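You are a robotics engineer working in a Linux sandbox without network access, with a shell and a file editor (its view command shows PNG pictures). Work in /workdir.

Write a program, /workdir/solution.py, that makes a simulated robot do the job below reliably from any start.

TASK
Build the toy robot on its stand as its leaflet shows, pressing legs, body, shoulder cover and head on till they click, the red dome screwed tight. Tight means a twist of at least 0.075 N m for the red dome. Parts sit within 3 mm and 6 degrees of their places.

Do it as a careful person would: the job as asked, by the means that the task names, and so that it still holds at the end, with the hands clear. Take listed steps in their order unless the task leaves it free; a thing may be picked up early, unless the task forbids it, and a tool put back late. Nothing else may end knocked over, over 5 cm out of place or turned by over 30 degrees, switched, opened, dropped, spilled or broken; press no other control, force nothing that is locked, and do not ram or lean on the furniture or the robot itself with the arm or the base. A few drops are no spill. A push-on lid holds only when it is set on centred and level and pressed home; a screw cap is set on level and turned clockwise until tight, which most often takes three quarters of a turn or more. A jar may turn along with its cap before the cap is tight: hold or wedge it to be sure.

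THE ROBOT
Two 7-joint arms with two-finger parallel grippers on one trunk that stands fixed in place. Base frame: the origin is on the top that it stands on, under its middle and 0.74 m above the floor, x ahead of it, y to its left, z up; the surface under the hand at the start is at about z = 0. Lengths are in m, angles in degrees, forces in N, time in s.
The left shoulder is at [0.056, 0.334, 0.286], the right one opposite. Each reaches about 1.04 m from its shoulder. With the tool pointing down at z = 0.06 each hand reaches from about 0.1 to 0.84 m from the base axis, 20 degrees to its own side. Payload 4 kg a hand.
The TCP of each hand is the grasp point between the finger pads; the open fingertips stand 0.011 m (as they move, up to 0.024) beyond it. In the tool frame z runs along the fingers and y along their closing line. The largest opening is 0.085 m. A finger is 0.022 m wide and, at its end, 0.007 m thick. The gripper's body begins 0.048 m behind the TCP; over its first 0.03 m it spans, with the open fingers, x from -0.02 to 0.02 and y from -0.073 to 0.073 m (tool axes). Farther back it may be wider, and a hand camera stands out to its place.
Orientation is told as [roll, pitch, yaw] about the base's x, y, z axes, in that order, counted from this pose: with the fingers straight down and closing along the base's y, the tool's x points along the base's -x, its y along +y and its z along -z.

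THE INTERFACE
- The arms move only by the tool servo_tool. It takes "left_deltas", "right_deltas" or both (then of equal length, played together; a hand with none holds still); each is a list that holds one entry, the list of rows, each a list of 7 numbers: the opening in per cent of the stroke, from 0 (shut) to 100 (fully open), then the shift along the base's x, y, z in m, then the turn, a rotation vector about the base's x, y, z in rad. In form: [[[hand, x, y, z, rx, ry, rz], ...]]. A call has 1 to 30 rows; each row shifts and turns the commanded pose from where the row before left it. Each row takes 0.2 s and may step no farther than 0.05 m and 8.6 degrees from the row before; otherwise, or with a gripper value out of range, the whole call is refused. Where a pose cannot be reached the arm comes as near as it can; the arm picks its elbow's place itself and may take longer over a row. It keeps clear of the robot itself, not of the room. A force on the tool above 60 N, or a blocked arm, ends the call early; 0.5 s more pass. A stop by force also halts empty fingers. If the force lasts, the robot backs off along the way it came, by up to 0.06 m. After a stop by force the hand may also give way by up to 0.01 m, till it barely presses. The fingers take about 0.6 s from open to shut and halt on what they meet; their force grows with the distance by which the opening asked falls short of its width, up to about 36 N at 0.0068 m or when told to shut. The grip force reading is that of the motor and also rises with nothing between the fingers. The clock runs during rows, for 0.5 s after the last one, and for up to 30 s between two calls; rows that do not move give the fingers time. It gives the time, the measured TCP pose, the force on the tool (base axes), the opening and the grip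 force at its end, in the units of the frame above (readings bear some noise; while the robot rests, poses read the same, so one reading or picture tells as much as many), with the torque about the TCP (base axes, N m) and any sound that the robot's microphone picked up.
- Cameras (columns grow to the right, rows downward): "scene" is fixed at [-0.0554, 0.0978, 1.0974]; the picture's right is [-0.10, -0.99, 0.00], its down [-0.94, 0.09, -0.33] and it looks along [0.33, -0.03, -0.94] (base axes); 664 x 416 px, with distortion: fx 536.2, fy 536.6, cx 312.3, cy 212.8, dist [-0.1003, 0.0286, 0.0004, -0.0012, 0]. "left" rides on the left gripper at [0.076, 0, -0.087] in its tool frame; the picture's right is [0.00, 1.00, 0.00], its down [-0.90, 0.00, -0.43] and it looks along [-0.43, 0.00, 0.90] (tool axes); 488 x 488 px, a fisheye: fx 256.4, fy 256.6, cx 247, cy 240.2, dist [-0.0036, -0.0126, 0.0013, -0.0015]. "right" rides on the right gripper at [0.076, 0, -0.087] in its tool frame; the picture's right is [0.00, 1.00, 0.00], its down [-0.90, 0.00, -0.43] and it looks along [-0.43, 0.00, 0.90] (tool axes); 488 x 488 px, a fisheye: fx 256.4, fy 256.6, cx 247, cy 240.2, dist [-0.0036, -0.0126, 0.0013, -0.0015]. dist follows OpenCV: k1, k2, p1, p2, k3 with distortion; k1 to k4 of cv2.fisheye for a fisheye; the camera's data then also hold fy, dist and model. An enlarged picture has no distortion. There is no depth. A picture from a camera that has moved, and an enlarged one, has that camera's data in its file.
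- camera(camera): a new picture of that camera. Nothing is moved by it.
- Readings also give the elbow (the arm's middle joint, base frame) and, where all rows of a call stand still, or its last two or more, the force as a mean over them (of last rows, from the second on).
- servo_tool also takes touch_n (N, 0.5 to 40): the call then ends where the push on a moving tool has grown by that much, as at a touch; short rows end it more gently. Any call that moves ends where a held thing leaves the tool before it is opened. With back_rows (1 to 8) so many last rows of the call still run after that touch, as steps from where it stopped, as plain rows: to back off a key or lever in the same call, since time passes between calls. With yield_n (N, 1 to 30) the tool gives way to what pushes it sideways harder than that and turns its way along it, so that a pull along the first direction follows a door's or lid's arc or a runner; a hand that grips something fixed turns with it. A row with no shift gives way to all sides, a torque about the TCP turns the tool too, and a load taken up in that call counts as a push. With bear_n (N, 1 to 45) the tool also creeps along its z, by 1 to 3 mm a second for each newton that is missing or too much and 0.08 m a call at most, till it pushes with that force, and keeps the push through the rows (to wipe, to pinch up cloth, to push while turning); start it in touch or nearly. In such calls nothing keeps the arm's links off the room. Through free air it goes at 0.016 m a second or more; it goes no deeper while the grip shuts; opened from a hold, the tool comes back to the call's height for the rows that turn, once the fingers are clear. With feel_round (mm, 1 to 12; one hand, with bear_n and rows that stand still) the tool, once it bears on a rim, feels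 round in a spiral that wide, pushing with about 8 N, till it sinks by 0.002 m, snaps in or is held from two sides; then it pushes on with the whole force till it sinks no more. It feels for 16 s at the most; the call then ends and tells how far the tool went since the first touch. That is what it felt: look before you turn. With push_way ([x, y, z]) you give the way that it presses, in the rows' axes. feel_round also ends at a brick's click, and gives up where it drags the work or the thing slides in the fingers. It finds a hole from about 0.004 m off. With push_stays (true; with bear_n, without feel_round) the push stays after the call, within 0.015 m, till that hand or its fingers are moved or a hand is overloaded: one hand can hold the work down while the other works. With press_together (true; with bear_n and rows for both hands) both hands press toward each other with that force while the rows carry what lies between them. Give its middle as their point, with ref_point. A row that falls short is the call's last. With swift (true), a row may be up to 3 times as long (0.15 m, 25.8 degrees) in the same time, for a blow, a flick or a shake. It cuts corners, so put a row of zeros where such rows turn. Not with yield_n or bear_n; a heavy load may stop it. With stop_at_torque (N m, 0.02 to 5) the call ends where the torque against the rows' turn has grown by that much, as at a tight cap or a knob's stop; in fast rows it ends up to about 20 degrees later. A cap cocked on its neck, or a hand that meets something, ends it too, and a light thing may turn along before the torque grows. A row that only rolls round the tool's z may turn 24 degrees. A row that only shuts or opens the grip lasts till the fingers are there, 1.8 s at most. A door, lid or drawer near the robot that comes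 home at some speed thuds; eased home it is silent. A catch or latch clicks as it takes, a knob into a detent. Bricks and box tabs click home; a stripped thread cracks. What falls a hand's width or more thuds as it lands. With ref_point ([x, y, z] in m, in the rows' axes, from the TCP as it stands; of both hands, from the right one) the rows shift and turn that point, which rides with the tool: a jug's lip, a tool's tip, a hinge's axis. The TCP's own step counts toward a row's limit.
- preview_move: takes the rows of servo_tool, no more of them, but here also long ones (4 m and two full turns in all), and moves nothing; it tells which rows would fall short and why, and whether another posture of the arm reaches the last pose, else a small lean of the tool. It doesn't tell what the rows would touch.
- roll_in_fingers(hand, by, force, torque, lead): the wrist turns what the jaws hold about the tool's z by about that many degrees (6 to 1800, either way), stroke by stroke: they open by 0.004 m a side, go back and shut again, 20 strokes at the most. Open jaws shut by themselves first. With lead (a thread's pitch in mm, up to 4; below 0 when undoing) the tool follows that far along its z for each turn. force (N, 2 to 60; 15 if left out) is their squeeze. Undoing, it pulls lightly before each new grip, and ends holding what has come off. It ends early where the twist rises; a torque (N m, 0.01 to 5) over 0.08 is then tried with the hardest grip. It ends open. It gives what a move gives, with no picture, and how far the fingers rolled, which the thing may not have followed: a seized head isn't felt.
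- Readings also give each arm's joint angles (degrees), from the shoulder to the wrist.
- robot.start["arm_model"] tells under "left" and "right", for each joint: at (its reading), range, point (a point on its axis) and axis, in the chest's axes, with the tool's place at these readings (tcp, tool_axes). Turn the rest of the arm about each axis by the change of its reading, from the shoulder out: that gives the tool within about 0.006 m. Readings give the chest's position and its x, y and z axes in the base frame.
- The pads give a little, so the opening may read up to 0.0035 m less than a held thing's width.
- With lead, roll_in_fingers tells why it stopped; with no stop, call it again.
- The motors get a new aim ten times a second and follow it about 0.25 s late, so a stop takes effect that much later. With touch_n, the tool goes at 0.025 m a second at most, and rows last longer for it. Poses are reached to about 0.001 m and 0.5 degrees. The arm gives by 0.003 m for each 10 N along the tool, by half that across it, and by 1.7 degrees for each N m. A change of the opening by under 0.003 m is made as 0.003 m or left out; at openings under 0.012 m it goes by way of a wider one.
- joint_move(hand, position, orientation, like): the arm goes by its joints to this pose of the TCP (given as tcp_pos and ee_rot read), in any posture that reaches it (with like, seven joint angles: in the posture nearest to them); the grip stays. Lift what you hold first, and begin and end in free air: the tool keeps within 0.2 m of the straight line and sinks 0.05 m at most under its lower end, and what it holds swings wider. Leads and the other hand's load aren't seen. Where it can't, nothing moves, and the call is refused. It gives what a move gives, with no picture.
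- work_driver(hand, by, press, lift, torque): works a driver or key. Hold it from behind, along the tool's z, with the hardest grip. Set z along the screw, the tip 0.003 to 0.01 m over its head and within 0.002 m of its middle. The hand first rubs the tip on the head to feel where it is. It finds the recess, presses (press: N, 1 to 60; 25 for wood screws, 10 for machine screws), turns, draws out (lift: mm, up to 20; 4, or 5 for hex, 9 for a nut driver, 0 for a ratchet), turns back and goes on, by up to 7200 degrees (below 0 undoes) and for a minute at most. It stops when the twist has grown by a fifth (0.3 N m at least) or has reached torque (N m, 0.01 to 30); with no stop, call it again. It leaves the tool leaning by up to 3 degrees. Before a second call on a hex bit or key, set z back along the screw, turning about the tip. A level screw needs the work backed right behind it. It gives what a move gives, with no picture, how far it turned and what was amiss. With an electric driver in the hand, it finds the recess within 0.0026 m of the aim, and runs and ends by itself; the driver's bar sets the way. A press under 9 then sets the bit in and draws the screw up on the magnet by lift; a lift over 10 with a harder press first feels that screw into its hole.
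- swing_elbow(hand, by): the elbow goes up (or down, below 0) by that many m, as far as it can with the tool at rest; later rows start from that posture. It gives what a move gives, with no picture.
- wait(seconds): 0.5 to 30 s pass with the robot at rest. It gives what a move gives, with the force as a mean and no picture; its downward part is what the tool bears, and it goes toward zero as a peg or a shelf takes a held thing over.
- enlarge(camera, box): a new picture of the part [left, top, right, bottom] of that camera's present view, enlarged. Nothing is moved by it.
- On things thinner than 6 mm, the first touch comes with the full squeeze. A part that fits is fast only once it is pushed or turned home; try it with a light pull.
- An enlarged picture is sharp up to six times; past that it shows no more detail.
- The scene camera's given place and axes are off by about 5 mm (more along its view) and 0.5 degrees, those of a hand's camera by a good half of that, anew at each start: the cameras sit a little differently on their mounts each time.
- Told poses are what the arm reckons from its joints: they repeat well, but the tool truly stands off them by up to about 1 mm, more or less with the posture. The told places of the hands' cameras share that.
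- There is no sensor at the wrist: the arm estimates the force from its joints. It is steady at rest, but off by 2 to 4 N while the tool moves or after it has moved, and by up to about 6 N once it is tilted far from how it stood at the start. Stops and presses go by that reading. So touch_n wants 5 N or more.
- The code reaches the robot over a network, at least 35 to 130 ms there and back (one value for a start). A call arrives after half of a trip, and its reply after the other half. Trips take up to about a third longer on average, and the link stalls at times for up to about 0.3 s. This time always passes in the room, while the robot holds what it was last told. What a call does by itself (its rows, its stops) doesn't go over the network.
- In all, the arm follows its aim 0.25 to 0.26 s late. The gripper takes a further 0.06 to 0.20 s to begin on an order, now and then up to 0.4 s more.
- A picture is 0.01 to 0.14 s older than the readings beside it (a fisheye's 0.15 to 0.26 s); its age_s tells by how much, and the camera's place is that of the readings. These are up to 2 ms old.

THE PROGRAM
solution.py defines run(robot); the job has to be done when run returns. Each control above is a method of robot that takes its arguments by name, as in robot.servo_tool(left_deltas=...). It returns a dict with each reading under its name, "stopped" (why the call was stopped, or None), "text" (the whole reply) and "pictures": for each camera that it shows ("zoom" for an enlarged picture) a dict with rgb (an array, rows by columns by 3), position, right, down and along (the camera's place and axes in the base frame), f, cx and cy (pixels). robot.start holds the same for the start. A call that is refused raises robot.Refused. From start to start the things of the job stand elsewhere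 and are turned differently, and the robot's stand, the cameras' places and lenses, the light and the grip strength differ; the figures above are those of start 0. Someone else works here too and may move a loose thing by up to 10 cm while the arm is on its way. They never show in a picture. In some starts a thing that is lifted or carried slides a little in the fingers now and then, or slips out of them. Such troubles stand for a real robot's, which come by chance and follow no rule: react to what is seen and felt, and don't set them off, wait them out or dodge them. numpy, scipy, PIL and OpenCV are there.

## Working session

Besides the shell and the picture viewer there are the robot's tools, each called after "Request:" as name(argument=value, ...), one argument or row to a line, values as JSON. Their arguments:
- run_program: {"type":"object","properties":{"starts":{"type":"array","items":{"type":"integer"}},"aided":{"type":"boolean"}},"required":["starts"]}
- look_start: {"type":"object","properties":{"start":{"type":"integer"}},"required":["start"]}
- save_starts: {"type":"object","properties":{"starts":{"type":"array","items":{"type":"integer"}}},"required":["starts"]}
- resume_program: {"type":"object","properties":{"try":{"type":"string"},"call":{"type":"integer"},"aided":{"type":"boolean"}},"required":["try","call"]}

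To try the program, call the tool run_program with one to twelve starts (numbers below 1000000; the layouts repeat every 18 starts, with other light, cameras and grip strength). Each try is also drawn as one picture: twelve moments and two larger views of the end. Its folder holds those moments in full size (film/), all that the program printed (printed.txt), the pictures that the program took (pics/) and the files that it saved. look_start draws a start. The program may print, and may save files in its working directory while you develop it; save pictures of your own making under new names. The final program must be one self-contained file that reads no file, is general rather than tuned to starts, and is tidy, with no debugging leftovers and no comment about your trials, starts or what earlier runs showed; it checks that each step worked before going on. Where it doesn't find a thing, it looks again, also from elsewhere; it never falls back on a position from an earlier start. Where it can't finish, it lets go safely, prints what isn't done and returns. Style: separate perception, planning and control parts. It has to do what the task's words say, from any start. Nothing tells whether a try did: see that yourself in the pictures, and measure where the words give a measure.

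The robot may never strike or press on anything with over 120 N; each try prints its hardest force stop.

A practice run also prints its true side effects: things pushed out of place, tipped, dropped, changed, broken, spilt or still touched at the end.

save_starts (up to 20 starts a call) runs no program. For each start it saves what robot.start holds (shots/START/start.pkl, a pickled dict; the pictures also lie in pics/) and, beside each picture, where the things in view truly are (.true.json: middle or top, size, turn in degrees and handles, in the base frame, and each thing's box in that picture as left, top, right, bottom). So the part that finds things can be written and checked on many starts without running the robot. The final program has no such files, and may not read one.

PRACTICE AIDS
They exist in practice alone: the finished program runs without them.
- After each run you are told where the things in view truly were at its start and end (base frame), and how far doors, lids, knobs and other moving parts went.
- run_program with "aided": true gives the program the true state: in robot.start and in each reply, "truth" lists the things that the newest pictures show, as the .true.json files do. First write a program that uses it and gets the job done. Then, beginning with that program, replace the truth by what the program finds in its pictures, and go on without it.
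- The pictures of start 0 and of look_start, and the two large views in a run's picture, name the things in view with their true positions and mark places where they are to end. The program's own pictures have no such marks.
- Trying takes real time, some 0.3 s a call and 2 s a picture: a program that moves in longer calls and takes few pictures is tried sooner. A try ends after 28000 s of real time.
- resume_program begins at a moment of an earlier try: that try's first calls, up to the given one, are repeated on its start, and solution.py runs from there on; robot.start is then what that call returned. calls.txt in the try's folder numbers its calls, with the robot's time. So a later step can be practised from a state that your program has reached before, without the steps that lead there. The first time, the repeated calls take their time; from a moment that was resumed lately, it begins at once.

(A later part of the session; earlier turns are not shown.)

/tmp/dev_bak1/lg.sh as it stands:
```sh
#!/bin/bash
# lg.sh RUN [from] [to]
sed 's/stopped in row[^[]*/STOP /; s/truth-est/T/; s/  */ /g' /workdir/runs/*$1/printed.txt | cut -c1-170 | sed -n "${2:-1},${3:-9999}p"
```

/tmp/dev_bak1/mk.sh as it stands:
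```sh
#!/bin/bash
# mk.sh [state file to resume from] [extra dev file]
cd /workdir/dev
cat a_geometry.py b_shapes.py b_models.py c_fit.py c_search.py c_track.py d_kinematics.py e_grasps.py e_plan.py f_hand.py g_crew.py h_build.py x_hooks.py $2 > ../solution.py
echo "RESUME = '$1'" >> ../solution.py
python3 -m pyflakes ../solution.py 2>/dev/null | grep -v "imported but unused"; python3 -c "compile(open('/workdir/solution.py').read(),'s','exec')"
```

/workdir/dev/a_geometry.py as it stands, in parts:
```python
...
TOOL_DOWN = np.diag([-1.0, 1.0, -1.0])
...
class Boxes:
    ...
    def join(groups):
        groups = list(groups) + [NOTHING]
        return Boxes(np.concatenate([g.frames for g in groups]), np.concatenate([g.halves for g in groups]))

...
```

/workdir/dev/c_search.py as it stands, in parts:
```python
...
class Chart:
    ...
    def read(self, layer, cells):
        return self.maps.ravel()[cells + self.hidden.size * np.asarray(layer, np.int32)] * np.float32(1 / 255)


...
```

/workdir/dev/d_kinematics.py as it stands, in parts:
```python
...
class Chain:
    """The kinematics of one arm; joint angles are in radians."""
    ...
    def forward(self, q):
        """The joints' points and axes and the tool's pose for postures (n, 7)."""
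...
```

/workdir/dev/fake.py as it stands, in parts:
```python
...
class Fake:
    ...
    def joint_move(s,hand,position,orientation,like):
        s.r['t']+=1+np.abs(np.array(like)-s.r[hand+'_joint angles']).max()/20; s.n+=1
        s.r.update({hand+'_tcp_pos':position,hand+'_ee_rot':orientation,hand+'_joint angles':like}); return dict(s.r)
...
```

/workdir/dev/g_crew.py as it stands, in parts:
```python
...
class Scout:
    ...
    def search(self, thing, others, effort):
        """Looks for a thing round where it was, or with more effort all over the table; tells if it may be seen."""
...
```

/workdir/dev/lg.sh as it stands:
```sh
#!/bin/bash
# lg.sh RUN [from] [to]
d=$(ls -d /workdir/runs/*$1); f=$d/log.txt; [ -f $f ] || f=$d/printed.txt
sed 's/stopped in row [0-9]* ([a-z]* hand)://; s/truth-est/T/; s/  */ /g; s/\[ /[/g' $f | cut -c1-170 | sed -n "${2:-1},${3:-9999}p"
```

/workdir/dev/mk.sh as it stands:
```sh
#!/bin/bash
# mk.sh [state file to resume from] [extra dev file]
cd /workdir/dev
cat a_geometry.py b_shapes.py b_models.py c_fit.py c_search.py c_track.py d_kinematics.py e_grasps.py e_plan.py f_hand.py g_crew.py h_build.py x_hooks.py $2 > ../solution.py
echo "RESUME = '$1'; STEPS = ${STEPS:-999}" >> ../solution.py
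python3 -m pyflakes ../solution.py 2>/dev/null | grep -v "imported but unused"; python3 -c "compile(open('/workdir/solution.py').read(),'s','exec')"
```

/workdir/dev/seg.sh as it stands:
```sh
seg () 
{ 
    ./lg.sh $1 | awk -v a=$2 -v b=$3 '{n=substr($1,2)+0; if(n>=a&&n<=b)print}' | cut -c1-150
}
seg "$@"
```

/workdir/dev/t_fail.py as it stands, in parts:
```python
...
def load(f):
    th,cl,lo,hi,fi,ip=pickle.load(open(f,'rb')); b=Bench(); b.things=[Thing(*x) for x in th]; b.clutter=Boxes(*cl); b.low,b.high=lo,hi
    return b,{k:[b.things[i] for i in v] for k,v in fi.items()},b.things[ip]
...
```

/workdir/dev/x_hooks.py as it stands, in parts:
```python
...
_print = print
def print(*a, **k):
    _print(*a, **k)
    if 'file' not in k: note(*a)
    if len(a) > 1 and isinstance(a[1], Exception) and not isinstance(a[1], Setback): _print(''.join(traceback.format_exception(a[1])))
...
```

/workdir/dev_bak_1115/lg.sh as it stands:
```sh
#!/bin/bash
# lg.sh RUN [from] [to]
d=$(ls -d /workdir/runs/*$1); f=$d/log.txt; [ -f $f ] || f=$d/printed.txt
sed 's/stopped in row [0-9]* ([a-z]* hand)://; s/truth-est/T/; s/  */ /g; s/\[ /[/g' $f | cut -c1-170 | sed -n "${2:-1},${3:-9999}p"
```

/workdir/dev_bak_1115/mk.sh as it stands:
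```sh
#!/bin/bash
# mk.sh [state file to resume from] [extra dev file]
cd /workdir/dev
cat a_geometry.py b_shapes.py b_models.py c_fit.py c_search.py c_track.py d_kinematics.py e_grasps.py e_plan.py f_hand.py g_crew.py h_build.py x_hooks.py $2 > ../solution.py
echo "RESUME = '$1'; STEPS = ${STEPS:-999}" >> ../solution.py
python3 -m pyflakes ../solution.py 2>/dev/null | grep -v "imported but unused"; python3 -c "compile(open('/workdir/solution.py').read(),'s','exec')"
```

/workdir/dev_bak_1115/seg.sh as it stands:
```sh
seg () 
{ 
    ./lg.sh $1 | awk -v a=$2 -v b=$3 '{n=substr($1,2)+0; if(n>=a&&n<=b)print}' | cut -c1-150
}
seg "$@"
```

```bash
cd /workdir/dev; sed -n 95,260p d_kinematics.py
```

```text
        for step in range(steps + 1):
            points, axes, T = self.forward(q)
            E = goals[..., :3, :3] @ T[:, :3, :3].transpose(0, 2, 1)
            spin = np.stack([E[:, 2, 1] - E[:, 1, 2], E[:, 0, 2] - E[:, 2, 0], E[:, 1, 0] - E[:, 0, 1]], 1) / 2
            error = np.c_[goals[..., :3, 3] - T[:, :3, 3], 0.3 * spin]
            if step < steps:
                J = np.concatenate([np.cross(axes, T[:, None, :3, 3] - points), 0.3 * axes], 2)
                q += (J @ np.linalg.solve(J.transpose(0, 2, 1) @ J + 1e-5 * np.eye(6), error[..., None]))[..., 0]
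        return q, (np.linalg.norm(error, axis=1) < 0.001) & (angle(E) < 5)

    def slack(self, q):
        """How far the postures are from the nearest joint limit, in degrees."""
        return np.degrees(np.minimum(q - self.low, self.high - q).min(-1))

    def postures(self, goals, slack=5.0):
        """Elbow-up postures for tool poses (n, 4, 4): the index of the pose, the posture and its awkwardness."""
        def euler(M):
            bend = np.arccos(np.clip(M[..., 2, 2], -1, 1))
            first, last = np.arctan2(M[..., 1, 2], M[..., 0, 2]), np.arctan2(M[..., 2, 1], -M[..., 2, 0])
            return np.stack([first, bend, last], -1), np.stack([first + np.pi, -bend, last + np.pi], -1)

        upper, lower = self.points[3, 2] - self.points[1, 2], self.points[5, 2] - self.points[3, 2]
        reach = goals[:, :3, 3] - goals[:, :3, 2] * (self.tool[2, 3] - self.points[5, 2]) - self.shoulder
        span = np.maximum(np.linalg.norm(reach, axis=1), 1e-6)
        elbow = np.arccos(np.clip((span ** 2 - upper ** 2 - lower ** 2) / (2 * upper * lower), -1, 1))
        lift = np.arccos(np.clip((span ** 2 + upper ** 2 - lower ** 2) / (2 * upper * span), -1, 1))
        along = unit(reach)
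        y = (rot(along[:, None] * self.SWIVELS[:, None]) @ unit(np.cross(EZ, along))[:, None, :, None])[..., 0]
        z = (rot(-y * lift[:, None, None]) @ along[:, None, :, None])[..., 0]
        R_upper = np.stack([np.cross(y, z), y, z], -1)
        R_lower = R_upper @ rot(EY * elbow[:, None])[:, None]
        R_wrist = np.swapaxes(R_lower, -1, -2) @ (goals[:, :3, :3] @ self.tool[:3, :3].T)[:, None]
        bend = np.broadcast_to(elbow[:, None, None], y.shape[:2] + (1,))
        q = np.stack([np.concatenate([euler(R_upper)[0], bend, wrist], -1) for wrist in euler(R_wrist)], 2)
        q = (q * self.signs + np.pi) % (2 * np.pi) - np.pi
        index, swivel, branch = np.nonzero(self.slack(q) > slack)
        q, reached = self.solve(goals[index], q[index, swivel, branch], 3)
        keep = reached & (self.slack(q) > slack)
        awkward = (np.abs(self.SWIVELS[swivel]) + 0.06 * np.maximum(20 - self.slack(q), 0)
                   + ramp(np.degrees(q[:, 5]), 20, 0) + 0.5 * np.maximum(np.abs(q[:, 4]) - 1.5, 0))
        return index[keep], q[keep], awkward[keep]

    def follow(self, q, goals):
        """The postures along a row of near tool poses, or None where a joint would run out."""
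        way = [q]
        for goal in goals:
            step, reached = self.solve(goal, way[-1][None], 3)
            if not reached[0] or self.slack(step[0]) < min(2.5, self.slack(q) - 0.2):
                return None
            way.append(step[0])
        return np.array(way)

    def spheres(self, points):
        return np.concatenate([points[:, a, None] + np.linspace(0, 1, count)[:, None]
                               * (points[:, b] - points[:, a])[:, None] for a, b, count, _ in self.LINKS], 1)

    def boxes(self, q):
        """The arm in this posture as an obstacle for the other arm, with the gap that the robot keeps between them."""
        points, _, tool = self.forward(q[None])
        links = [rod(points[0, a], points[0, b], 0.047 + ARM_GAP) for a, b, _, _ in self.LINKS]
        return Boxes.join(links + [rod(self.shoulder * (1 - EZ), self.shoulder, 0.047 + ARM_GAP),
                                   hand_boxes(STROKE).grown(ARM_GAP).at(tool[0])])

    def room(self, q, obstacles, hand=None):
        """For postures (n, 7): the least gap of the arm from the obstacles, and that of the hand if it is given."""
        points, _, tools = self.forward(q)
        spheres = self.spheres(points)
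        tall = obstacles[obstacles.highest() > min(spheres[..., 2].min(initial=1.0) - 0.1, 0.5)]
        gaps = (tall.clearance(spheres.reshape(-1, 3)).reshape(spheres.shape[:2]) - self.radii).min(-1) - 0.005
        gaps = np.minimum(gaps, (self.column.distances(spheres[:, 10:])[..., 0] - self.radii[10:]).min(-1) - 0.01)
        wrist = carry(tools, [(0, 0, -0.04), (0, 0, -0.11), (0.07, 0, -0.1), (0.05, 0, -0.15), (0, 0, -0.18)])
        fold = np.linalg.norm(wrist[:, :, None] - spheres[:, None, :9], axis=-1).min((1, 2)) - 0.115
        gaps = np.minimum(gaps, fold)
        if hand is not None:
            gaps = np.minimum(gaps, hand.at(tools).gap(Boxes.join([obstacles, self.column.grown(0.01)]), 0.04))
        return gaps


class Router:
    """Finds ways in joint space on which the arm, the hand and its load keep clear."""

    def __init__(self, chain, obstacles, hand, ends, seed=0):
        self.chain, self.obstacles, self.hand = chain, obstacles, hand
        self.ends, self.end_gaps = np.array(ends), chain.room(np.array(ends), obstacles, hand)
        self.random = np.random.default_rng(seed)

    def clear(self, q):
        """Two and a half centimetres are kept, less only close to an end of the way that has less."""
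        away = np.linalg.norm(q[:, None] - self.ends, axis=-1)
        at_ends = np.minimum(self.end_gaps, 0.015) - np.clip(self.end_gaps / 2, 0.001, 0.003)
        wanted = np.minimum((at_ends + 0.04 * away).min(1), 0.025)
        return self.chain.room(q, self.obstacles, self.hand) > wanted

    def passable(self, a, b):
        length = np.linalg.norm(b - a)
        close = np.array([0.005, 0.012, 0.025]) / max(length, 0.05)
        q = a + np.r_[np.linspace(0, 1, int(length / 0.04) + 3), close, 1 - close][:, None] * (b - a)
        return self.clear(q[::5]).all() and self.clear(q).all()

    def raised(self, q):
        """Postures near q with the tool higher up."""
        tool, found = self.chain.forward(q[None])[2][0], []
        for way in (EZ, unit(EZ - 0.5 * EX), unit(EZ - tool[:3, 2])):
            steps = [q]
            for height in np.arange(0.03, 0.25, 0.03):
                step = self.chain.follow(steps[-1], [shifted(tool, way * height)])
                if step is None:
                    break
                steps.append(step[-1])
            found += steps[2::3]
        return [v for v in found if self.passable(q, v)][:5]

    def route(self, roundabout=False):
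        """The postures to pass, from after the first end to the last; None if no way is found."""
        start, goal = self.ends
        if not roundabout and self.passable(start, goal):
            return [goal]
        firsts, lasts = [[]] + [[v] for v in self.raised(start)], [[]] + [[v] for v in self.raised(goal)]
        ways = sorted(([start] + a + b + [goal] for a in firsts for b in lasts if a or b), key=self.length)
        for way in [] if roundabout else ways:
            if all(self.passable(a, b) for a, b in zip(way[:3], way[1:])):
                return way[1:]
        return self.search([[start] + a for a in firsts], [[goal] + b for b in lasts], roundabout)

    @staticmethod
    def length(way):
        return np.abs(np.diff(way, axis=0)).max(1).sum() + 0.3 * len(way)

    def waypoints(self, count=150):
        """Easy postures with the tool high over the table and pointing nearly down."""
        places = self.chain.forward(self.ends)[2][:, :3, 3]
        low, high = (0.15, places[:, 1].min() - 0.1, 0.2), (0.45, places[:, 1].max() + 0.1, 0.45)
        R = turn(EZ, self.random.uniform(0, 360, count)) @ rot(self.random.normal(size=(count, 3)) * 0.25) @ TOOL_DOWN
        _, q, awkward = self.chain.postures(pose(R, self.random.uniform(low, high, (count, 3))), 10.0)
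        q = q[awkward < 0.6]
        return q[self.clear(q)]

    def search(self, from_start, from_goal, roundabout):
        """Grows a tree of ways from each end through easy postures until the two meet."""
        for q in sorted(self.waypoints(), key=lambda q: self.length([self.ends[0], q, self.ends[1]]))[:60]:
            links = []
            for tree in (from_start, from_goal):
                nearest = sorted(tree, key=lambda way: np.linalg.norm(way[-1] - q))[:3]
                links.append(next((way + [q] for way in nearest if self.passable(way[-1], q)), None))
                tree += links[-1:] if links[-1] else []
            if all(links):
                way = links[0] + links[1][-2::-1]
                return (way if roundabout else self.shorten(way))[1:]
        return None

    def shorten(self, way):
        k = 1
        while k < len(way) - 1:
            if self.passable(way[k - 1], way[k + 1]):
                del way[k]
            else:
                k += 1
        return way

    def pieces(self, a, b):
        """Splits a move by the joints so that the tool stays near the straight line of each piece."""
        places = self.chain.forward(np.linspace(a, b, 21))[2][:, :3, 3]
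        stray = np.linalg.norm(places - np.linspace(places[0], places[-1], 21), axis=1).max()
        if stray < 0.12 and places[:, 2].min() > places[[0, -1], 2].min() - 0.03:
            return [b]
        return self.pieces(a, (a + b) / 2) + self.pieces((a + b) / 2, b)
```

```bash
cd /workdir/dev; ./seg.sh 046_start238 1234 1610 | grep -v "follow\|backed" | awk 'NR<32 || NR>62' | cut -c1-140; grep -n -i "refus" /workdir/runs/046_start241/calls.txt | head -5; sed -n 572,590p /workdir/runs/046_start241/calls.txt | cut -c1-200
```

```text
[1234 1971s] seated collar 139 3 [-0.36 0.67 0.49] [0.4 0.05 -0.09] share 0.71 T [1.12 -0.08 -1.14] tilt 0 yaw 29.0
[1234 1971s] ===== head cpu 166 rss 388 now 307
[1242 1991s] examine head 140 2 [-0.03 -0.63 -0.5 ] [0.21 -0.43 0.18] share 0.65
[1254 2018s] take head 141 3 [0.05 -0.46 0.96] [0.38 -0.16 -0.2 ] share 0.67 left tilt 10 w 56
[1259 2026s] gripped 0.0562 0.056 [-0.07 -0.13 -1.03] [0.08 -0.17 -0.03]
[1261 2027s] hold head 142 [-0.06 -0.03 -0.01] [-0. -0. 0.] share 0.53
[1263 2035s] placing cover [259.23 51.41 186.66] drop 0 tilt 0
[1265 2036s] hold head 143 [-0.76 0.59 -0.52] [-0. -0. 0.] share 0.86
[1273 2044s] host cover 144 2 [1.17 -0.12 0.16] [-0.31 -0.24 -0.22] share 0.56 T [0.68 0.58 -0.82] tilt 0 yaw -106.0
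[1276 2047s] hold head 145 [0.16 -0.27 0.17] [-0.24 0.03 -0.05] share 0.89
[1276 2047s] host cover 146 3 [-0.01 -0.02 0.01] [0.02 0.03 -0.01] share 0.55 T [0.69 0.59 -0.82] tilt 0 yaw -106.0
[1280 2053s] probe [-0. -0.] [0.45 -0.18 9.02] entry 12.0 shown 0.51
[1289 2060s] hold head 147 [-0.2 0.15 -0.11] [-0. -0.08 -0.08] share 0.91
[1293 2065s] probe [-0.8 0.2] [0.25 -0.38 9.12] entry 12.0 shown 0.51
[1302 2071s] hold head 148 [-0.09 0.18 -0.03] [0. -0. -0.] share 0.89
[1306 2077s] probe [1.2 -0.2] [1.25 -0.28 9.02] entry 12.0 shown 0.51
[1315 2083s] hold head 149 [-0.1 0.04 -0.05] [0. -0. -0.] share 0.90
[1319 2089s] probe [-0. 0.8] [0.05 0.32 9.02] entry 12.0 shown 0.51
[1328 2096s] hold head 150 [0.14 -0.14 0.16] [0. -0. -0.] share 0.83
[1331 2098s] hold head 151 [-0.38 0.05 -0.23] [0. -0. -0.] share 0.89
[1339 2107s] host cover 152 2 [0.03 0.15 0.17] [-0.04 -0.06 -0.11] share 0.56 T [-0.34 0.44 -0.99] tilt 0 yaw -106.0
[1342 2110s] hold head 153 [0.14 -0.03 0.15] [0.04 0.08 -0.09] share 0.93
[1342 2110s] host cover 154 3 [-0.01 -0. 0. ] [0.01 0.04 -0.03] share 0.55 T [-0.33 0.45 -1. ] tilt 0 yaw -106.0
[1346 2116s] probe [-1.4 0.6] [-1.1 0.02 11.73] entry 12.0 shown 0.54
[1355 2122s] hold head 155 [-0. -0. 0.] [0. 0. 0.] share 0.89
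[1359 2127s] probe [-0.4 -0.8] [-0.8 -1.68 12.23] entry 12.0 shown 0.54
[1368 2133s] hold head 156 [-0.04 -0.21 0.06] [0.13 -0.28 0.04] share 0.88
[1372 2138s] probe [1. -1.] [0.9 -1.28 11.53] entry 12.0 shown 0.54
[1381 2145s] hold head 157 [-0. 0.19 0.04] [-0.01 -0.1 0.04] share 0.90
[1385 2150s] probe [1. 0.6] [0.7 0.22 9.13] entry 12.0 shown 0.54
[1394 2157s] hold head 158 [0.27 0.4 0.27] [0. -0. -0.] share 0.88
[1544 2381s] placing cover [259.82 51.54 186.54] drop 0 tilt 0
[1546 2382s] hold head 178 [0.21 -0.32 0.16] [0. 0. -0.] share 0.17
[1554 2390s] host cover 179 2 [0.1 0.59 -0. ] [0.2 0.02 -0.14] share 0.60 T [1.1 -0.14 -0.54] tilt 0 yaw -106.0
[1557 2393s] hold head 180 [-0.46 0.52 -0.35] [0. 0. -0.] share 0.19
[1557 2393s] host cover 181 3 [0.03 0. -0. ] [-0.01 0.04 -0.09] share 0.53 T [1.07 -0.14 -0.54] tilt 0 yaw -107.0
[1559 2396s] SOUND snap
[1560 2397s] probe [-0. -0.] [1.16 -0.18 18.57] entry 12.0 shown 0.48
[1570 2406s] Setback: the head is stuck
[1570 2406s] ===== head cpu 206 rss 388 now 308
[1579 2430s] examine toy 182 2 [0.76 -0.17 -0. ] [0. -0. -0.16] share 0.40
[1587 2453s] seated arm 183 2 [-0.44 -1.25 -0.2 ] [-0.25 -0.26 1.23] share 0.65 T [0.76 1.05 -0.05] tilt 3 yaw 73.0
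[1598 2476s] seated arm 184 2 [-0.34 -0.56 0.23] [0.02 -0.05 -0.13] share 0.62 T [0.61 -0.29 -0.44] tilt 3 yaw -107.0
[1607 2489s] seated collar 185 2 [1.03 0.37 -3.9 ] [-0.26 -0.34 0.02] share 0.08 T [-0.97 -0.73 3.89] tilt 0 yaw 29.0
[1607 2489s] ===== collar cpu 221 rss 388 now 308
572 833.9 s enlarge
573 834.0 s enlarge
574 836.5 s servo_tool
575 841.7 s joint_move
576 844.7 s joint_move
577 847.0 s servo_tool
578 849.7 s servo_tool
579 852.7 s servo_tool
580 857.5 s joint_move
581 860.6 s joint_move
582 861.8 s joint_move
583 865.2 s servo_tool
584 866.2 s servo_tool
585 868.0 s servo_tool
586 869.8 s servo_tool
587 872.8 s joint_move
588 879.2 s joint_move
589 880.3 s wait
590 880.5 s enlarge
```

```bash
cd /workdir/dev; ./seg.sh 046_start238 1513 1560 | cut -c1-150; python3 dv.py 046_start238 177,178,180,185 5 320
cat > t_stat.py <<'EOF'
import glob,re,numpy as np,collections
low=[];pr=collections.defaultdict(list)
for d in sorted(glob.glob('/workdir/runs/04[0-9]*/log.txt')+glob.glob('/workdir/runs/03[6-9]*/log.txt')):
    run=d.split('/')[-2]; L=open(d).read().splitlines(); kind=None; n=0
    for i,l in enumerate(L):
        m=re.search(r'\] follow (\d+) ',l)
        if m: n=int(m[1])
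        m=re.search(r'\] hold (\w+) (\d+) .*share (\S+)(.*)',l)
        if m:
            kind=m[1]
            if 'follow' in L[i-1]+L[i-2] and float(m[3])<0.5: low.append((run,kind,m[2],n,m[3],re.sub(r' +',' ',m[4])[10:40]))
        m=re.search(r'\] placing (\w+)',l)
        if m: host=m[1]
        m=re.search(r'probe \[.*?\] \[(.*?)\] entry (\S+)',l)
        if m:
            z=float(m[1].split()[2])-float(m[2]); nx=' '.join(L[i+1:i+6]); pr[kind,host].append((round(z,1),'snap' in nx.split('probe')[0]))
for x in low: print(*x)
for k,v in pr.items():
    z=np.array([a for a,b in v]); print(k,len(z),np.histogram(z,[-50,-6,-4,-3,-2.5,-2,-1.5,-1,0,1,2,50])[0])
EOF
python3 t_stat.py
```

```text
[1513 2320s] seated collar 174 2 [0.82 -0.76 -1.13] [-0.35 0.47 0.58] share 0.57 T [0.82 0.46 -0.01] tilt 0 yaw 29.0
[1513 2320s] ===== head cpu 198 rss 388 now 308
[1522 2345s] examine head 175 2 [-0.29 0.17 0.37] [-0.12 -0.23 -0.1 ] share 0.64
[1534 2364s] take head 176 3 [0.71 0.16 0.41] [-0.19 0.19 -0.12] share 0.67 left tilt 0 w 42
[1539 2371s] gripped 0.0421 0.042 [-0.51 0.26 0.41] [0.09 0.12 -0.22]
[1541 2372s] hold head 177 [-0.05 -0.13 -0.03] [-0. -0. 0.] share 0.62
[1544 2381s] placing cover [259.82 51.54 186.54] drop 0 tilt 0
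[1546 2382s] follow 134 0.17 [0.55 0.6 0.53 0.56 0.61 0.48 0.54 0.49 0.49 0.57]
[1546 2382s] hold head 178 [0.21 -0.32 0.16] [0. 0. -0.] share 0.17
[1554 2390s] host cover 179 2 [0.1 0.59 -0. ] [0.2 0.02 -0.14] share 0.60 T [1.1 -0.14 -0.54] tilt 0 yaw -106.0
[1557 2393s] follow 134 0.19 [0.58 0.58 0.6 0.52 0.57 0.58 0.57 0.53 0.5 0.6 ]
[1557 2393s] hold head 180 [-0.46 0.52 -0.35] [0. 0. -0.] share 0.19
[1557 2393s] host cover 181 3 [0.03 0. -0. ] [-0.01 0.04 -0.09] share 0.53 T [1.07 -0.14 -0.54] tilt 0 yaw -107.0
[1559 2396s] SOUND snap
[1560 2397s] probe [-0. -0.] [1.16 -0.18 18.57] entry 12.0 shown 0.48
036_start112 antenna 183 48 0.49  [0.01 0. 0.42] tilt 1 yaw 28.
036_start117 antenna 188 47 0.46  [-0.88 -1.4 -0.45] tilt 1 yaw
036_start121 antenna 174 49 0.38  [-0.98 -0.95 -1.04] tilt 1 ya
036_start121 antenna 182 58 0.44  [-0.09 0.98 -0.81] tilt 1 yaw
036_start123 antenna 173 54 0.45  [ 0.09 1.11 -0.23] tilt 1 yaw
037_start109 antenna 171 39 0.23  [-1.44 -1.91 0.43] tilt 7 yaw
037_start110 antenna 181 49 0.28  [-0.01 -1.34 0.5 ] tilt 3 yaw
037_start110 antenna 189 41 0.43  [-0.52 0.65 0.04] tilt 1 yaw 
037_start124 panel 111 92 0.45  [-0.59 -1.1 -1.41] tilt 0 yaw
037_start30 body 83 116 0.21  [-14.9 20.33 -2.43] tilt 59 y
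037_start30 body 84 116 0.23  [-14.95 20.37 -2.17] tilt 59 
037_start30 arm 175 112 0.38  [ 1.22 -1.1 -1.21] tilt 1 yaw
037_start30 arm 177 112 0.38  [ 1.04 -1.01 -1.73] tilt 1 ya
038_start201 panel 102 79 0.48  [ 0.43 -0.27 -2.2 ] tilt 4 ya
038_start201 arm 213 113 0.06  [ -1.61 -43.74 19.59] tilt 55
038_start201 arm 214 113 0.00  [ -2.61 -43.84 20.39] tilt 55
038_start201 arm 216 113 0.08  [ 7.44 2.01 -24.43] tilt 61 y
038_start202 antenna 218 53 0.43  [1.28 1.04 0.1 ] tilt 1 yaw 2
038_start202 antenna 227 49 0.42  [ 1.67 -0.05 -0.78] tilt 0 ya
038_start205 antenna 167 51 0.42  [-0.66 -0. -0.39] tilt 1 yaw 
038_start206 antenna 196 36 0.34  [ 2.7 -1.1 0.86] tilt 6 yaw 3
038_start207 antenna 195 49 0.48  [-0.26 0.19 0.1 ] tilt 1 yaw 
042_start211 antenna 200 55 0.45  [ 0.1 0.21 -0.25] tilt 1 yaw 
042_start212 antenna 179 52 0.44  [-1.42 0.02 0.1 ] tilt 1 yaw 
042_start213 antenna 156 51 0.40  [-0.66 0.46 -0.96] tilt 2 yaw
042_start217 antenna 165 49 0.42  [-0.09 -0.28 -0.5 ] tilt 1 ya
044_start221 leg 36 103 0.24  [-3.51 -0.21 -4.73] tilt 99 y
044_start221 leg 37 103 0.29  [-3.24 -0.42 -4.84] tilt 99 y
044_start223 antenna 176 32 0.39  [0.37 0.57 0.31] tilt 6 yaw -
045_start230 dome 157 2 0.00 
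045_start230 dome 159 2 0.00 
045_start231 antenna 246 51 0.37  [-0.2 0.05 0.92] tilt 3 yaw -
045_start233 arm 182 127 0.09  [ -4.3 211.34 22.72] tilt 3 y
045_start233 arm 183 127 0.09  [ -6.37 211.57 51.09] tilt 3 
045_start235 antenna 174 50 0.40  [ 0.49 -1.91 0.14] tilt 1 yaw
045_start236 antenna 173 56 0.46  [-0.66 1.25 -0.62] tilt 0 yaw
046_start238 head 178 134 0.17 
046_start238 head 180 134 0.19 
046_start240 antenna 189 49 0.37  [ 0.08 -0.11 -0.25] tilt 2 ya
046_start241 antenna 190 41 0.30  [ 0.74 -0.65 -0.25] tilt 1 ya
046_start245 antenna 190 48 0.46  [-0.23 1.4 0.27] tilt 1 yaw -
('foot', 'stand') 185 [31 70  0  1  3  8  6 31 14 17  4]
('leg', 'foot') 184 [101   0   0   0   1   2  11  35  20   2  12]
('hip', 'leg') 52 [50  0  0  0  0  0  0  0  0  0  2]
('body', 'hip') 52 [50  0  0  0  0  0  0  0  2  0  0]
('battery', 'body') 208 [98  0  0  0  0  0  0 37 50 17  6]
('panel', 'body') 92 [50  0  0  0  0  2 16 16  5  3  0]
('cover', 'body') 51 [44  5  0  0  0  0  0  0  0  1  1]
('arm', 'post') 187 [93  0  0  0  1  0  5 35 21 27  5]
('arm', 'body') 141 [98  0  0  0  0  0  8 16  8  2  9]
('collar', 'cover') 53 [48  0  0  0  3  1  1  0  0  0  0]
('head', 'cover') 83 [ 2 15 28 15  8  1  3  3  7  0  1]
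('dome', 'head') 53 [ 3 42  2  0  0  0  0  1  3  2  0]
('antenna', 'head') 161 [93  0  0  3  6  9  8 29  8  2  3]
('panel', 'slot') 15 [12  0  0  0  0  1  1  1  0  0  0]
```

View /workdir/pics/m.png

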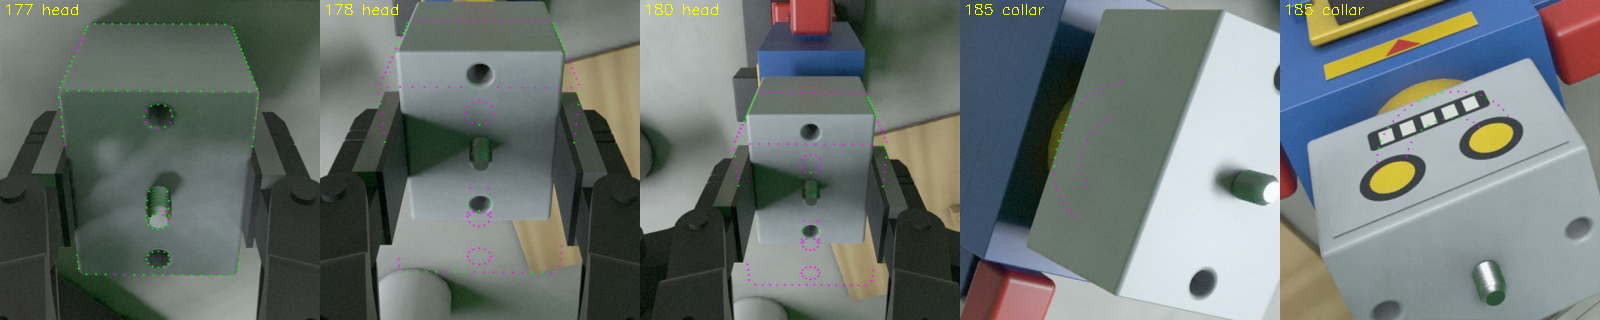

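```bash
cd /workdir/dev; cat > x_ref.py <<'EOF'

def run(robot):
    s0 = pickle.load(open('/workdir/shots/0/start.pkl', 'rb'))
    ch = Chain(s0['arm_model']['left'], s0['chest position'])
    q0 = np.array(robot.start['left_joint angles']); _print('at', q0, robot.start['left_tcp_pos'], robot.start['left_ee_rot'])
    def go(q, like=True):
        goal = ch.forward(np.radians(q)[None])[2][0]
        e = Rotation.from_matrix(goal[:3, :3] @ TOOL_DOWN).as_euler('xyz', degrees=True)
        try:
            r = robot.joint_move(hand='left', position=goal[:3, 3].tolist(), orientation=e.tolist(), **(dict(like=list(map(float, q))) if like else {}))
            _print('OK', q, goal[:3, 3], e, np.array(r['left_joint angles']), r['stopped']); return True
        except robot.Refused as why:
            _print('REFUSED', q, goal[:3, 3], e, like, why); return False
    A = np.array([-76., 20, -36, 96, -58, 36, 89]); B = np.array([-64., 18, -28, 97, -38, 54, 74])
    for q, like in ((A, True), (B, True), (q0 + (A - q0) / 2, True), (q0 + (A - q0) / 4, True), (A, True), (q0, True), (A, False), (q0, True), (B, False)):
        go(q, like)
EOF
./mk.sh "" x_ref.py
```

```text
(no output)
```

Request:
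resume_program(
  try="046_start241",
  call=576,
)

```text
start 241: the program ran to its end; ended at 858 s after 9 calls; force stops 0; side effects: bot body is still touched; picture: runs/047_start241/film.png
truly, at the start (base frame, m): robot stand middle [0.235, 0.5, 0.009], turned -90.0 degrees; robot foot middle [0.2, 0.645, 0.021], turned -90.0 degrees; robot foot middle [0.2, 0.705, 0.021], turned -90.0 degrees; robot hip block middle [0.365, 0.651, 0.023], turned -6.0 degrees; green battery middle [0.203, 0.769, 0.034], turned -162.0 degrees; green battery middle [0.32, 0.781, 0.034], turned -23.0 degrees; robot chest panel middle [0.126, 0.774, 0.009], turned -40.0 degrees; robot arm middle [0.308, 0.309, 0.023], turned -6.0 degrees; robot arm middle [0.374, 0.251, 0.02], turned -167.0 degrees; robot collar middle [0.331, 0.391, 0.012], turned 13.0 degrees; robot antenna middle [0.36, 0.325, 0.037], turned -90.0 degrees; robot antenna middle [0.325, 0.255, 0.037], turned -90.0 degrees; robot leg middle [0.293, 0.6, 0.021], turned 71.0 degrees; robot leg middle [0.361, 0.727, 0.02], turned -36.0 degrees; robot body middle [0.359, 0.878, 0.035], turned -21.0 degrees; robot shoulder cover middle [0.184, 0.364, 0.03], turned 29.0 degrees
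truly, at the end (base frame, m): robot stand middle [0.235, 0.5, 0.009], turned -90.0 degrees; robot foot middle [0.235, 0.526, 0.024], turned -90.0 degrees; robot foot middle [0.235, 0.475, 0.024], turned -90.0 degrees; robot hip block middle [0.244, 0.501, 0.09], turned -90.0 degrees; green battery middle [0.203, 0.769, 0.034], turned -162.0 degrees; green battery middle [0.32, 0.781, 0.034], turned -23.0 degrees; robot chest panel middle [0.126, 0.774, 0.009], turned -40.0 degrees; robot arm middle [0.308, 0.309, 0.023], turned -6.0 degrees; robot arm middle [0.374, 0.251, 0.02], turned -167.0 degrees; robot collar middle [0.331, 0.391, 0.012], turned 13.0 degrees; robot antenna middle [0.36, 0.325, 0.037], turned -90.0 degrees; robot antenna middle [0.325, 0.255, 0.037], turned -90.0 degrees; robot leg middle [0.243, 0.475, 0.056], turned 179.0 degrees; robot leg middle [0.243, 0.526, 0.056], turned 90.0 degrees; robot body middle [0.531, 0.504, 0.309], turned -108.0 degrees; robot shoulder cover middle [0.184, 0.364, 0.03], turned 29.0 degrees
at [-100.5   26.9  -56.6   94.6  -94.6   -3.8  115.8] [0.4671, 0.8913, 0.4575] [2.8, 69.6, -134.4]
REFUSED [-76.  20. -36.  96. -58.  36.  89.] [0.6  0.63 0.42] [ -1.85  61.04 175.54] True it found no way there; nothing moved
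REFUSED [-64.  18. -28.  97. -38.  54.  74.] [0.54 0.51 0.34] [ 10.15  41.64 167.79] True it found no way there; nothing moved
OK [-88.25  23.45 -46.3   95.3  -76.3   16.1  102.4 ] [0.57 0.77 0.46] [  -6.66   70.89 -166.25] [-87.9  23.2 -45.6  95.2 -76.1  16.6 102.1] None
OK [-94.38  25.17 -51.45  94.95 -85.45   6.15 109.1 ] [0.52 0.84 0.47] [  -2.68   71.8  -150.68] [-93.6  24.8 -50.2  95.  -87.2   6.9 110.3] None
OK [-76.  20. -36.  96. -58.  36.  89.] [0.6  0.63 0.42] [ -1.85  61.04 175.54] [-75.4  19.9 -35.2  95.9 -58.2  36.3  88.7] None
REFUSED [-100.5   26.9  -56.6   94.6  -94.6   -3.8  115.8] [0.47 0.89 0.46] [   2.94   69.58 -134.21] True it found no way there; nothing moved
OK [-76.  20. -36.  96. -58.  36.  89.] [0.6  0.63 0.42] [ -1.85  61.04 175.54] [-75.4  19.9 -35.2  95.9 -58.2  36.3  88.7] None
REFUSED [-100.5   26.9  -56.6   94.6  -94.6   -3.8  115.8] [0.47 0.89 0.46] [   2.94   69.58 -134.21] True it found no way there; nothing moved
OK [-64.  18. -28.  97. -38.  54.  74.] [0.54 0.51 0.34] [ 10.15  41.64 167.79] [-60.8  17.3 -23.6  97.2 -39.8  54.9  75.4] None
```

```bash
cd /workdir/dev; for r in 241 242 243; do ./lg.sh 046_start$r | grep "examine antenna\|take antenna" | cut -c1-130; done; sed -n 1,60p a_geometry.py | grep -n "def " ; grep -n "def align" -A8 a_geometry.py; grep -n "def likest" -A8 b_shapes.py
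```

```text
[1638 2690s] examine antenna 175 2 [-1.54 3.72 -1.44] [4.94 -12.88 146.88] share 0.45 T [1.05 -4.18 1.1 ] tilt 0 yaw -90.0
[1649 2703s] take antenna 176 3 [0.66 -0.31 1.35] [-1.19 0.2 0.04] share 0.33 T [0.39 -3.87 -0.25] tilt 0 yaw -90.0 left tilt 14 w
[1657 2720s] examine antenna 177 2 [-1.33 -0.46 -0.96] [2.22 1.92 154.71] share 0.61 T [1.28 -0.23 0.75] tilt 0 yaw -90.0
[1669 2748s] take antenna 178 3 [0.71 0.01 1.44] [0.61 -1.55 0.02] share 0.65 T [0.57 -0.25 -0.69] tilt 0 yaw -90.0 left tilt 15 w
[1716 2830s] examine antenna 185 2 [-1.05 2.97 -0.67] [2.14 -11.99 158.17] share 0.52 T [0.44 -3.5 0.24] tilt 0 yaw -90.0
[1727 2856s] take antenna 186 3 [0.26 -0.45 1.2 ] [-1.14 -1.17 -0.18] share 0.48 T [0.18 -3.05 -0.96] tilt 0 yaw -90.0 left tilt 1
[1735 2869s] examine antenna 187 2 [-1.26 -1.34 -1.44] [3.16 6.16 150.77] share 0.59 T [1.73 1.21 0.52] tilt 0 yaw -90.0
[1746 2882s] take antenna 188 3 [1.47 1.36 0.98] [3.01 -3.13 -0. ] share 0.57 T [0.26 -0.15 -0.47] tilt 0 yaw -90.0 left tilt 5 w 
[1465 2455s] examine antenna 166 2 [-1.12 -3.75 -0.67] [-2.82 -16.73 -173.61] share 0.38 T [1.56 4.6 0.2 ] tilt 0 yaw -89.0
[1476 2473s] take antenna 167 3 [1.54 -0.51 1.31] [0.69 -0.56 0.09] share 0.30 T [0.02 5.11 -1.11] tilt 0 yaw -89.0 left tilt 14 w
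[1483 2486s] examine antenna 168 2 [-1.11 -0.11 -0.54] [-0.7 -0.32 -148.01] share 0.58 T [0.85 1.55 -0.15] tilt 0 yaw -89.0
[1494 2513s] take antenna 169 3 [0.47 0.4 0.57] [0.21 -0.37 -0.01] share 0.66 T [0.38 1.16 -0.72] tilt 0 yaw -89.0 left tilt 15 w 
[1541 2576s] examine antenna 176 2 [0.27 3.28 -0.63] [8.86 8.07 -87.77] share 0.45 T [-0.49 -2.19 0.3 ] tilt 0 yaw -89.0
[1552 2594s] take antenna 177 3 [0.09 -0.38 1.28] [-1.5 -1.27 -0.22] share 0.41 T [-0.58 -1.81 -0.98] tilt 0 yaw -89.0 left tilt 1
[1560 2608s] examine antenna 178 2 [-1.14 -0.25 -0.78] [3.14 3.27 178.96] share 0.65 T [1.12 1.79 0.18] tilt 0 yaw -89.0
[1572 2623s] take antenna 179 3 [0.49 -0.64 0.01] [0.97 -1.72 0.03] share 0.69 T [0.63 2.42 0.18] tilt 0 yaw -89.0 left tilt 28 w 
[1406 2307s] examine antenna 160 2 [-1.38 -0.8 -0.72] [0.89 -0.88 -141.81] share 0.55 T [-0.29 0.32 0.45] tilt 0 yaw -90.0
[1418 2324s] take antenna 161 3 [0.17 -0.44 0.62] [0.7 0.05 0.01] share 0.61 T [-0.46 0.76 -0.17] tilt 0 yaw -90.0 right tilt 15 w
[1466 2396s] examine antenna 168 2 [1.99 -2.8 -0.47] [12.67 -6.84 -156.59] share 0.43 T [-3.59 1.05 0.22] tilt 0 yaw -90.0
[1478 2418s] take antenna 169 3 [-1.1 0.13 -1.35] [-0.74 1.9 -0.22] share 0.40 T [-2.48 0.92 1.57] tilt 0 yaw -90.0 right tilt 6 w
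[1486 2436s] examine antenna 170 2 [1.28 -0.2 -1.23] [6.89 -6.28 -148.67] share 0.52 T [-2.58 0.55 0.53] tilt 0 yaw -90.0
[1497 2449s] take antenna 171 3 [-1.19 0.61 1.17] [0.88 3.75 -0.1 ] share 0.46 T [-1.38 -0.06 -0.64] tilt 0 yaw -90.0 right tilt 8
[1505 2462s] examine antenna 172 2 [0.03 0.23 -0.84] [1.43 -0.05 158.31] share 0.64 T [-0.58 -0.99 0.28] tilt 0 yaw -90.0
[1521 2491s] take antenna 173 3 [-0.75 0.64 1.07] [-0.32 -0.99 -0. ] share 0.61 T [0.17 -1.63 -0.79] tilt 0 yaw -90.0 left tilt 14
25:def unit(v):
30:def rot(vector):
36:def rotvec(matrix):
40:def turn(axis, degrees):
44:def pose(R=None, p=(0.0, 0.0, 0.0)):
52:def inverse(T):
57:def carry(T, points):
80:def align(a, b):
81-    """The smallest rotation that takes the direction a to b."""
82-    a, b = unit(a), unit(b)
83-    axis = np.cross(a, b)
84-    if np.linalg.norm(axis) < 1e-9:
85-        axis = np.cross(a, EX if abs(a[0]) < 0.9 else EY)
86-    return rot(unit(axis) * np.arccos(np.clip(a @ b, -1, 1)))
87-
88-
189:    def likest(self, T, goal):
190-        """The pose T, turned as near to the goal as leaves the shape alike."""
191-        options = T @ self.likenesses(1)
192-        return options[angle(inverse(goal) @ options).argmin()]
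193-
194-    def hides(self, points, owner, eye):
195-        """Which of its own surface points the shape hides from an eye, all in its own frame."""
196-        hit = crossed((points @ SLABS.T)[:, None] - self.slab_middles, ((eye - points) @ SLABS.T)[:, None],
197-                      self.slab_halves)
```

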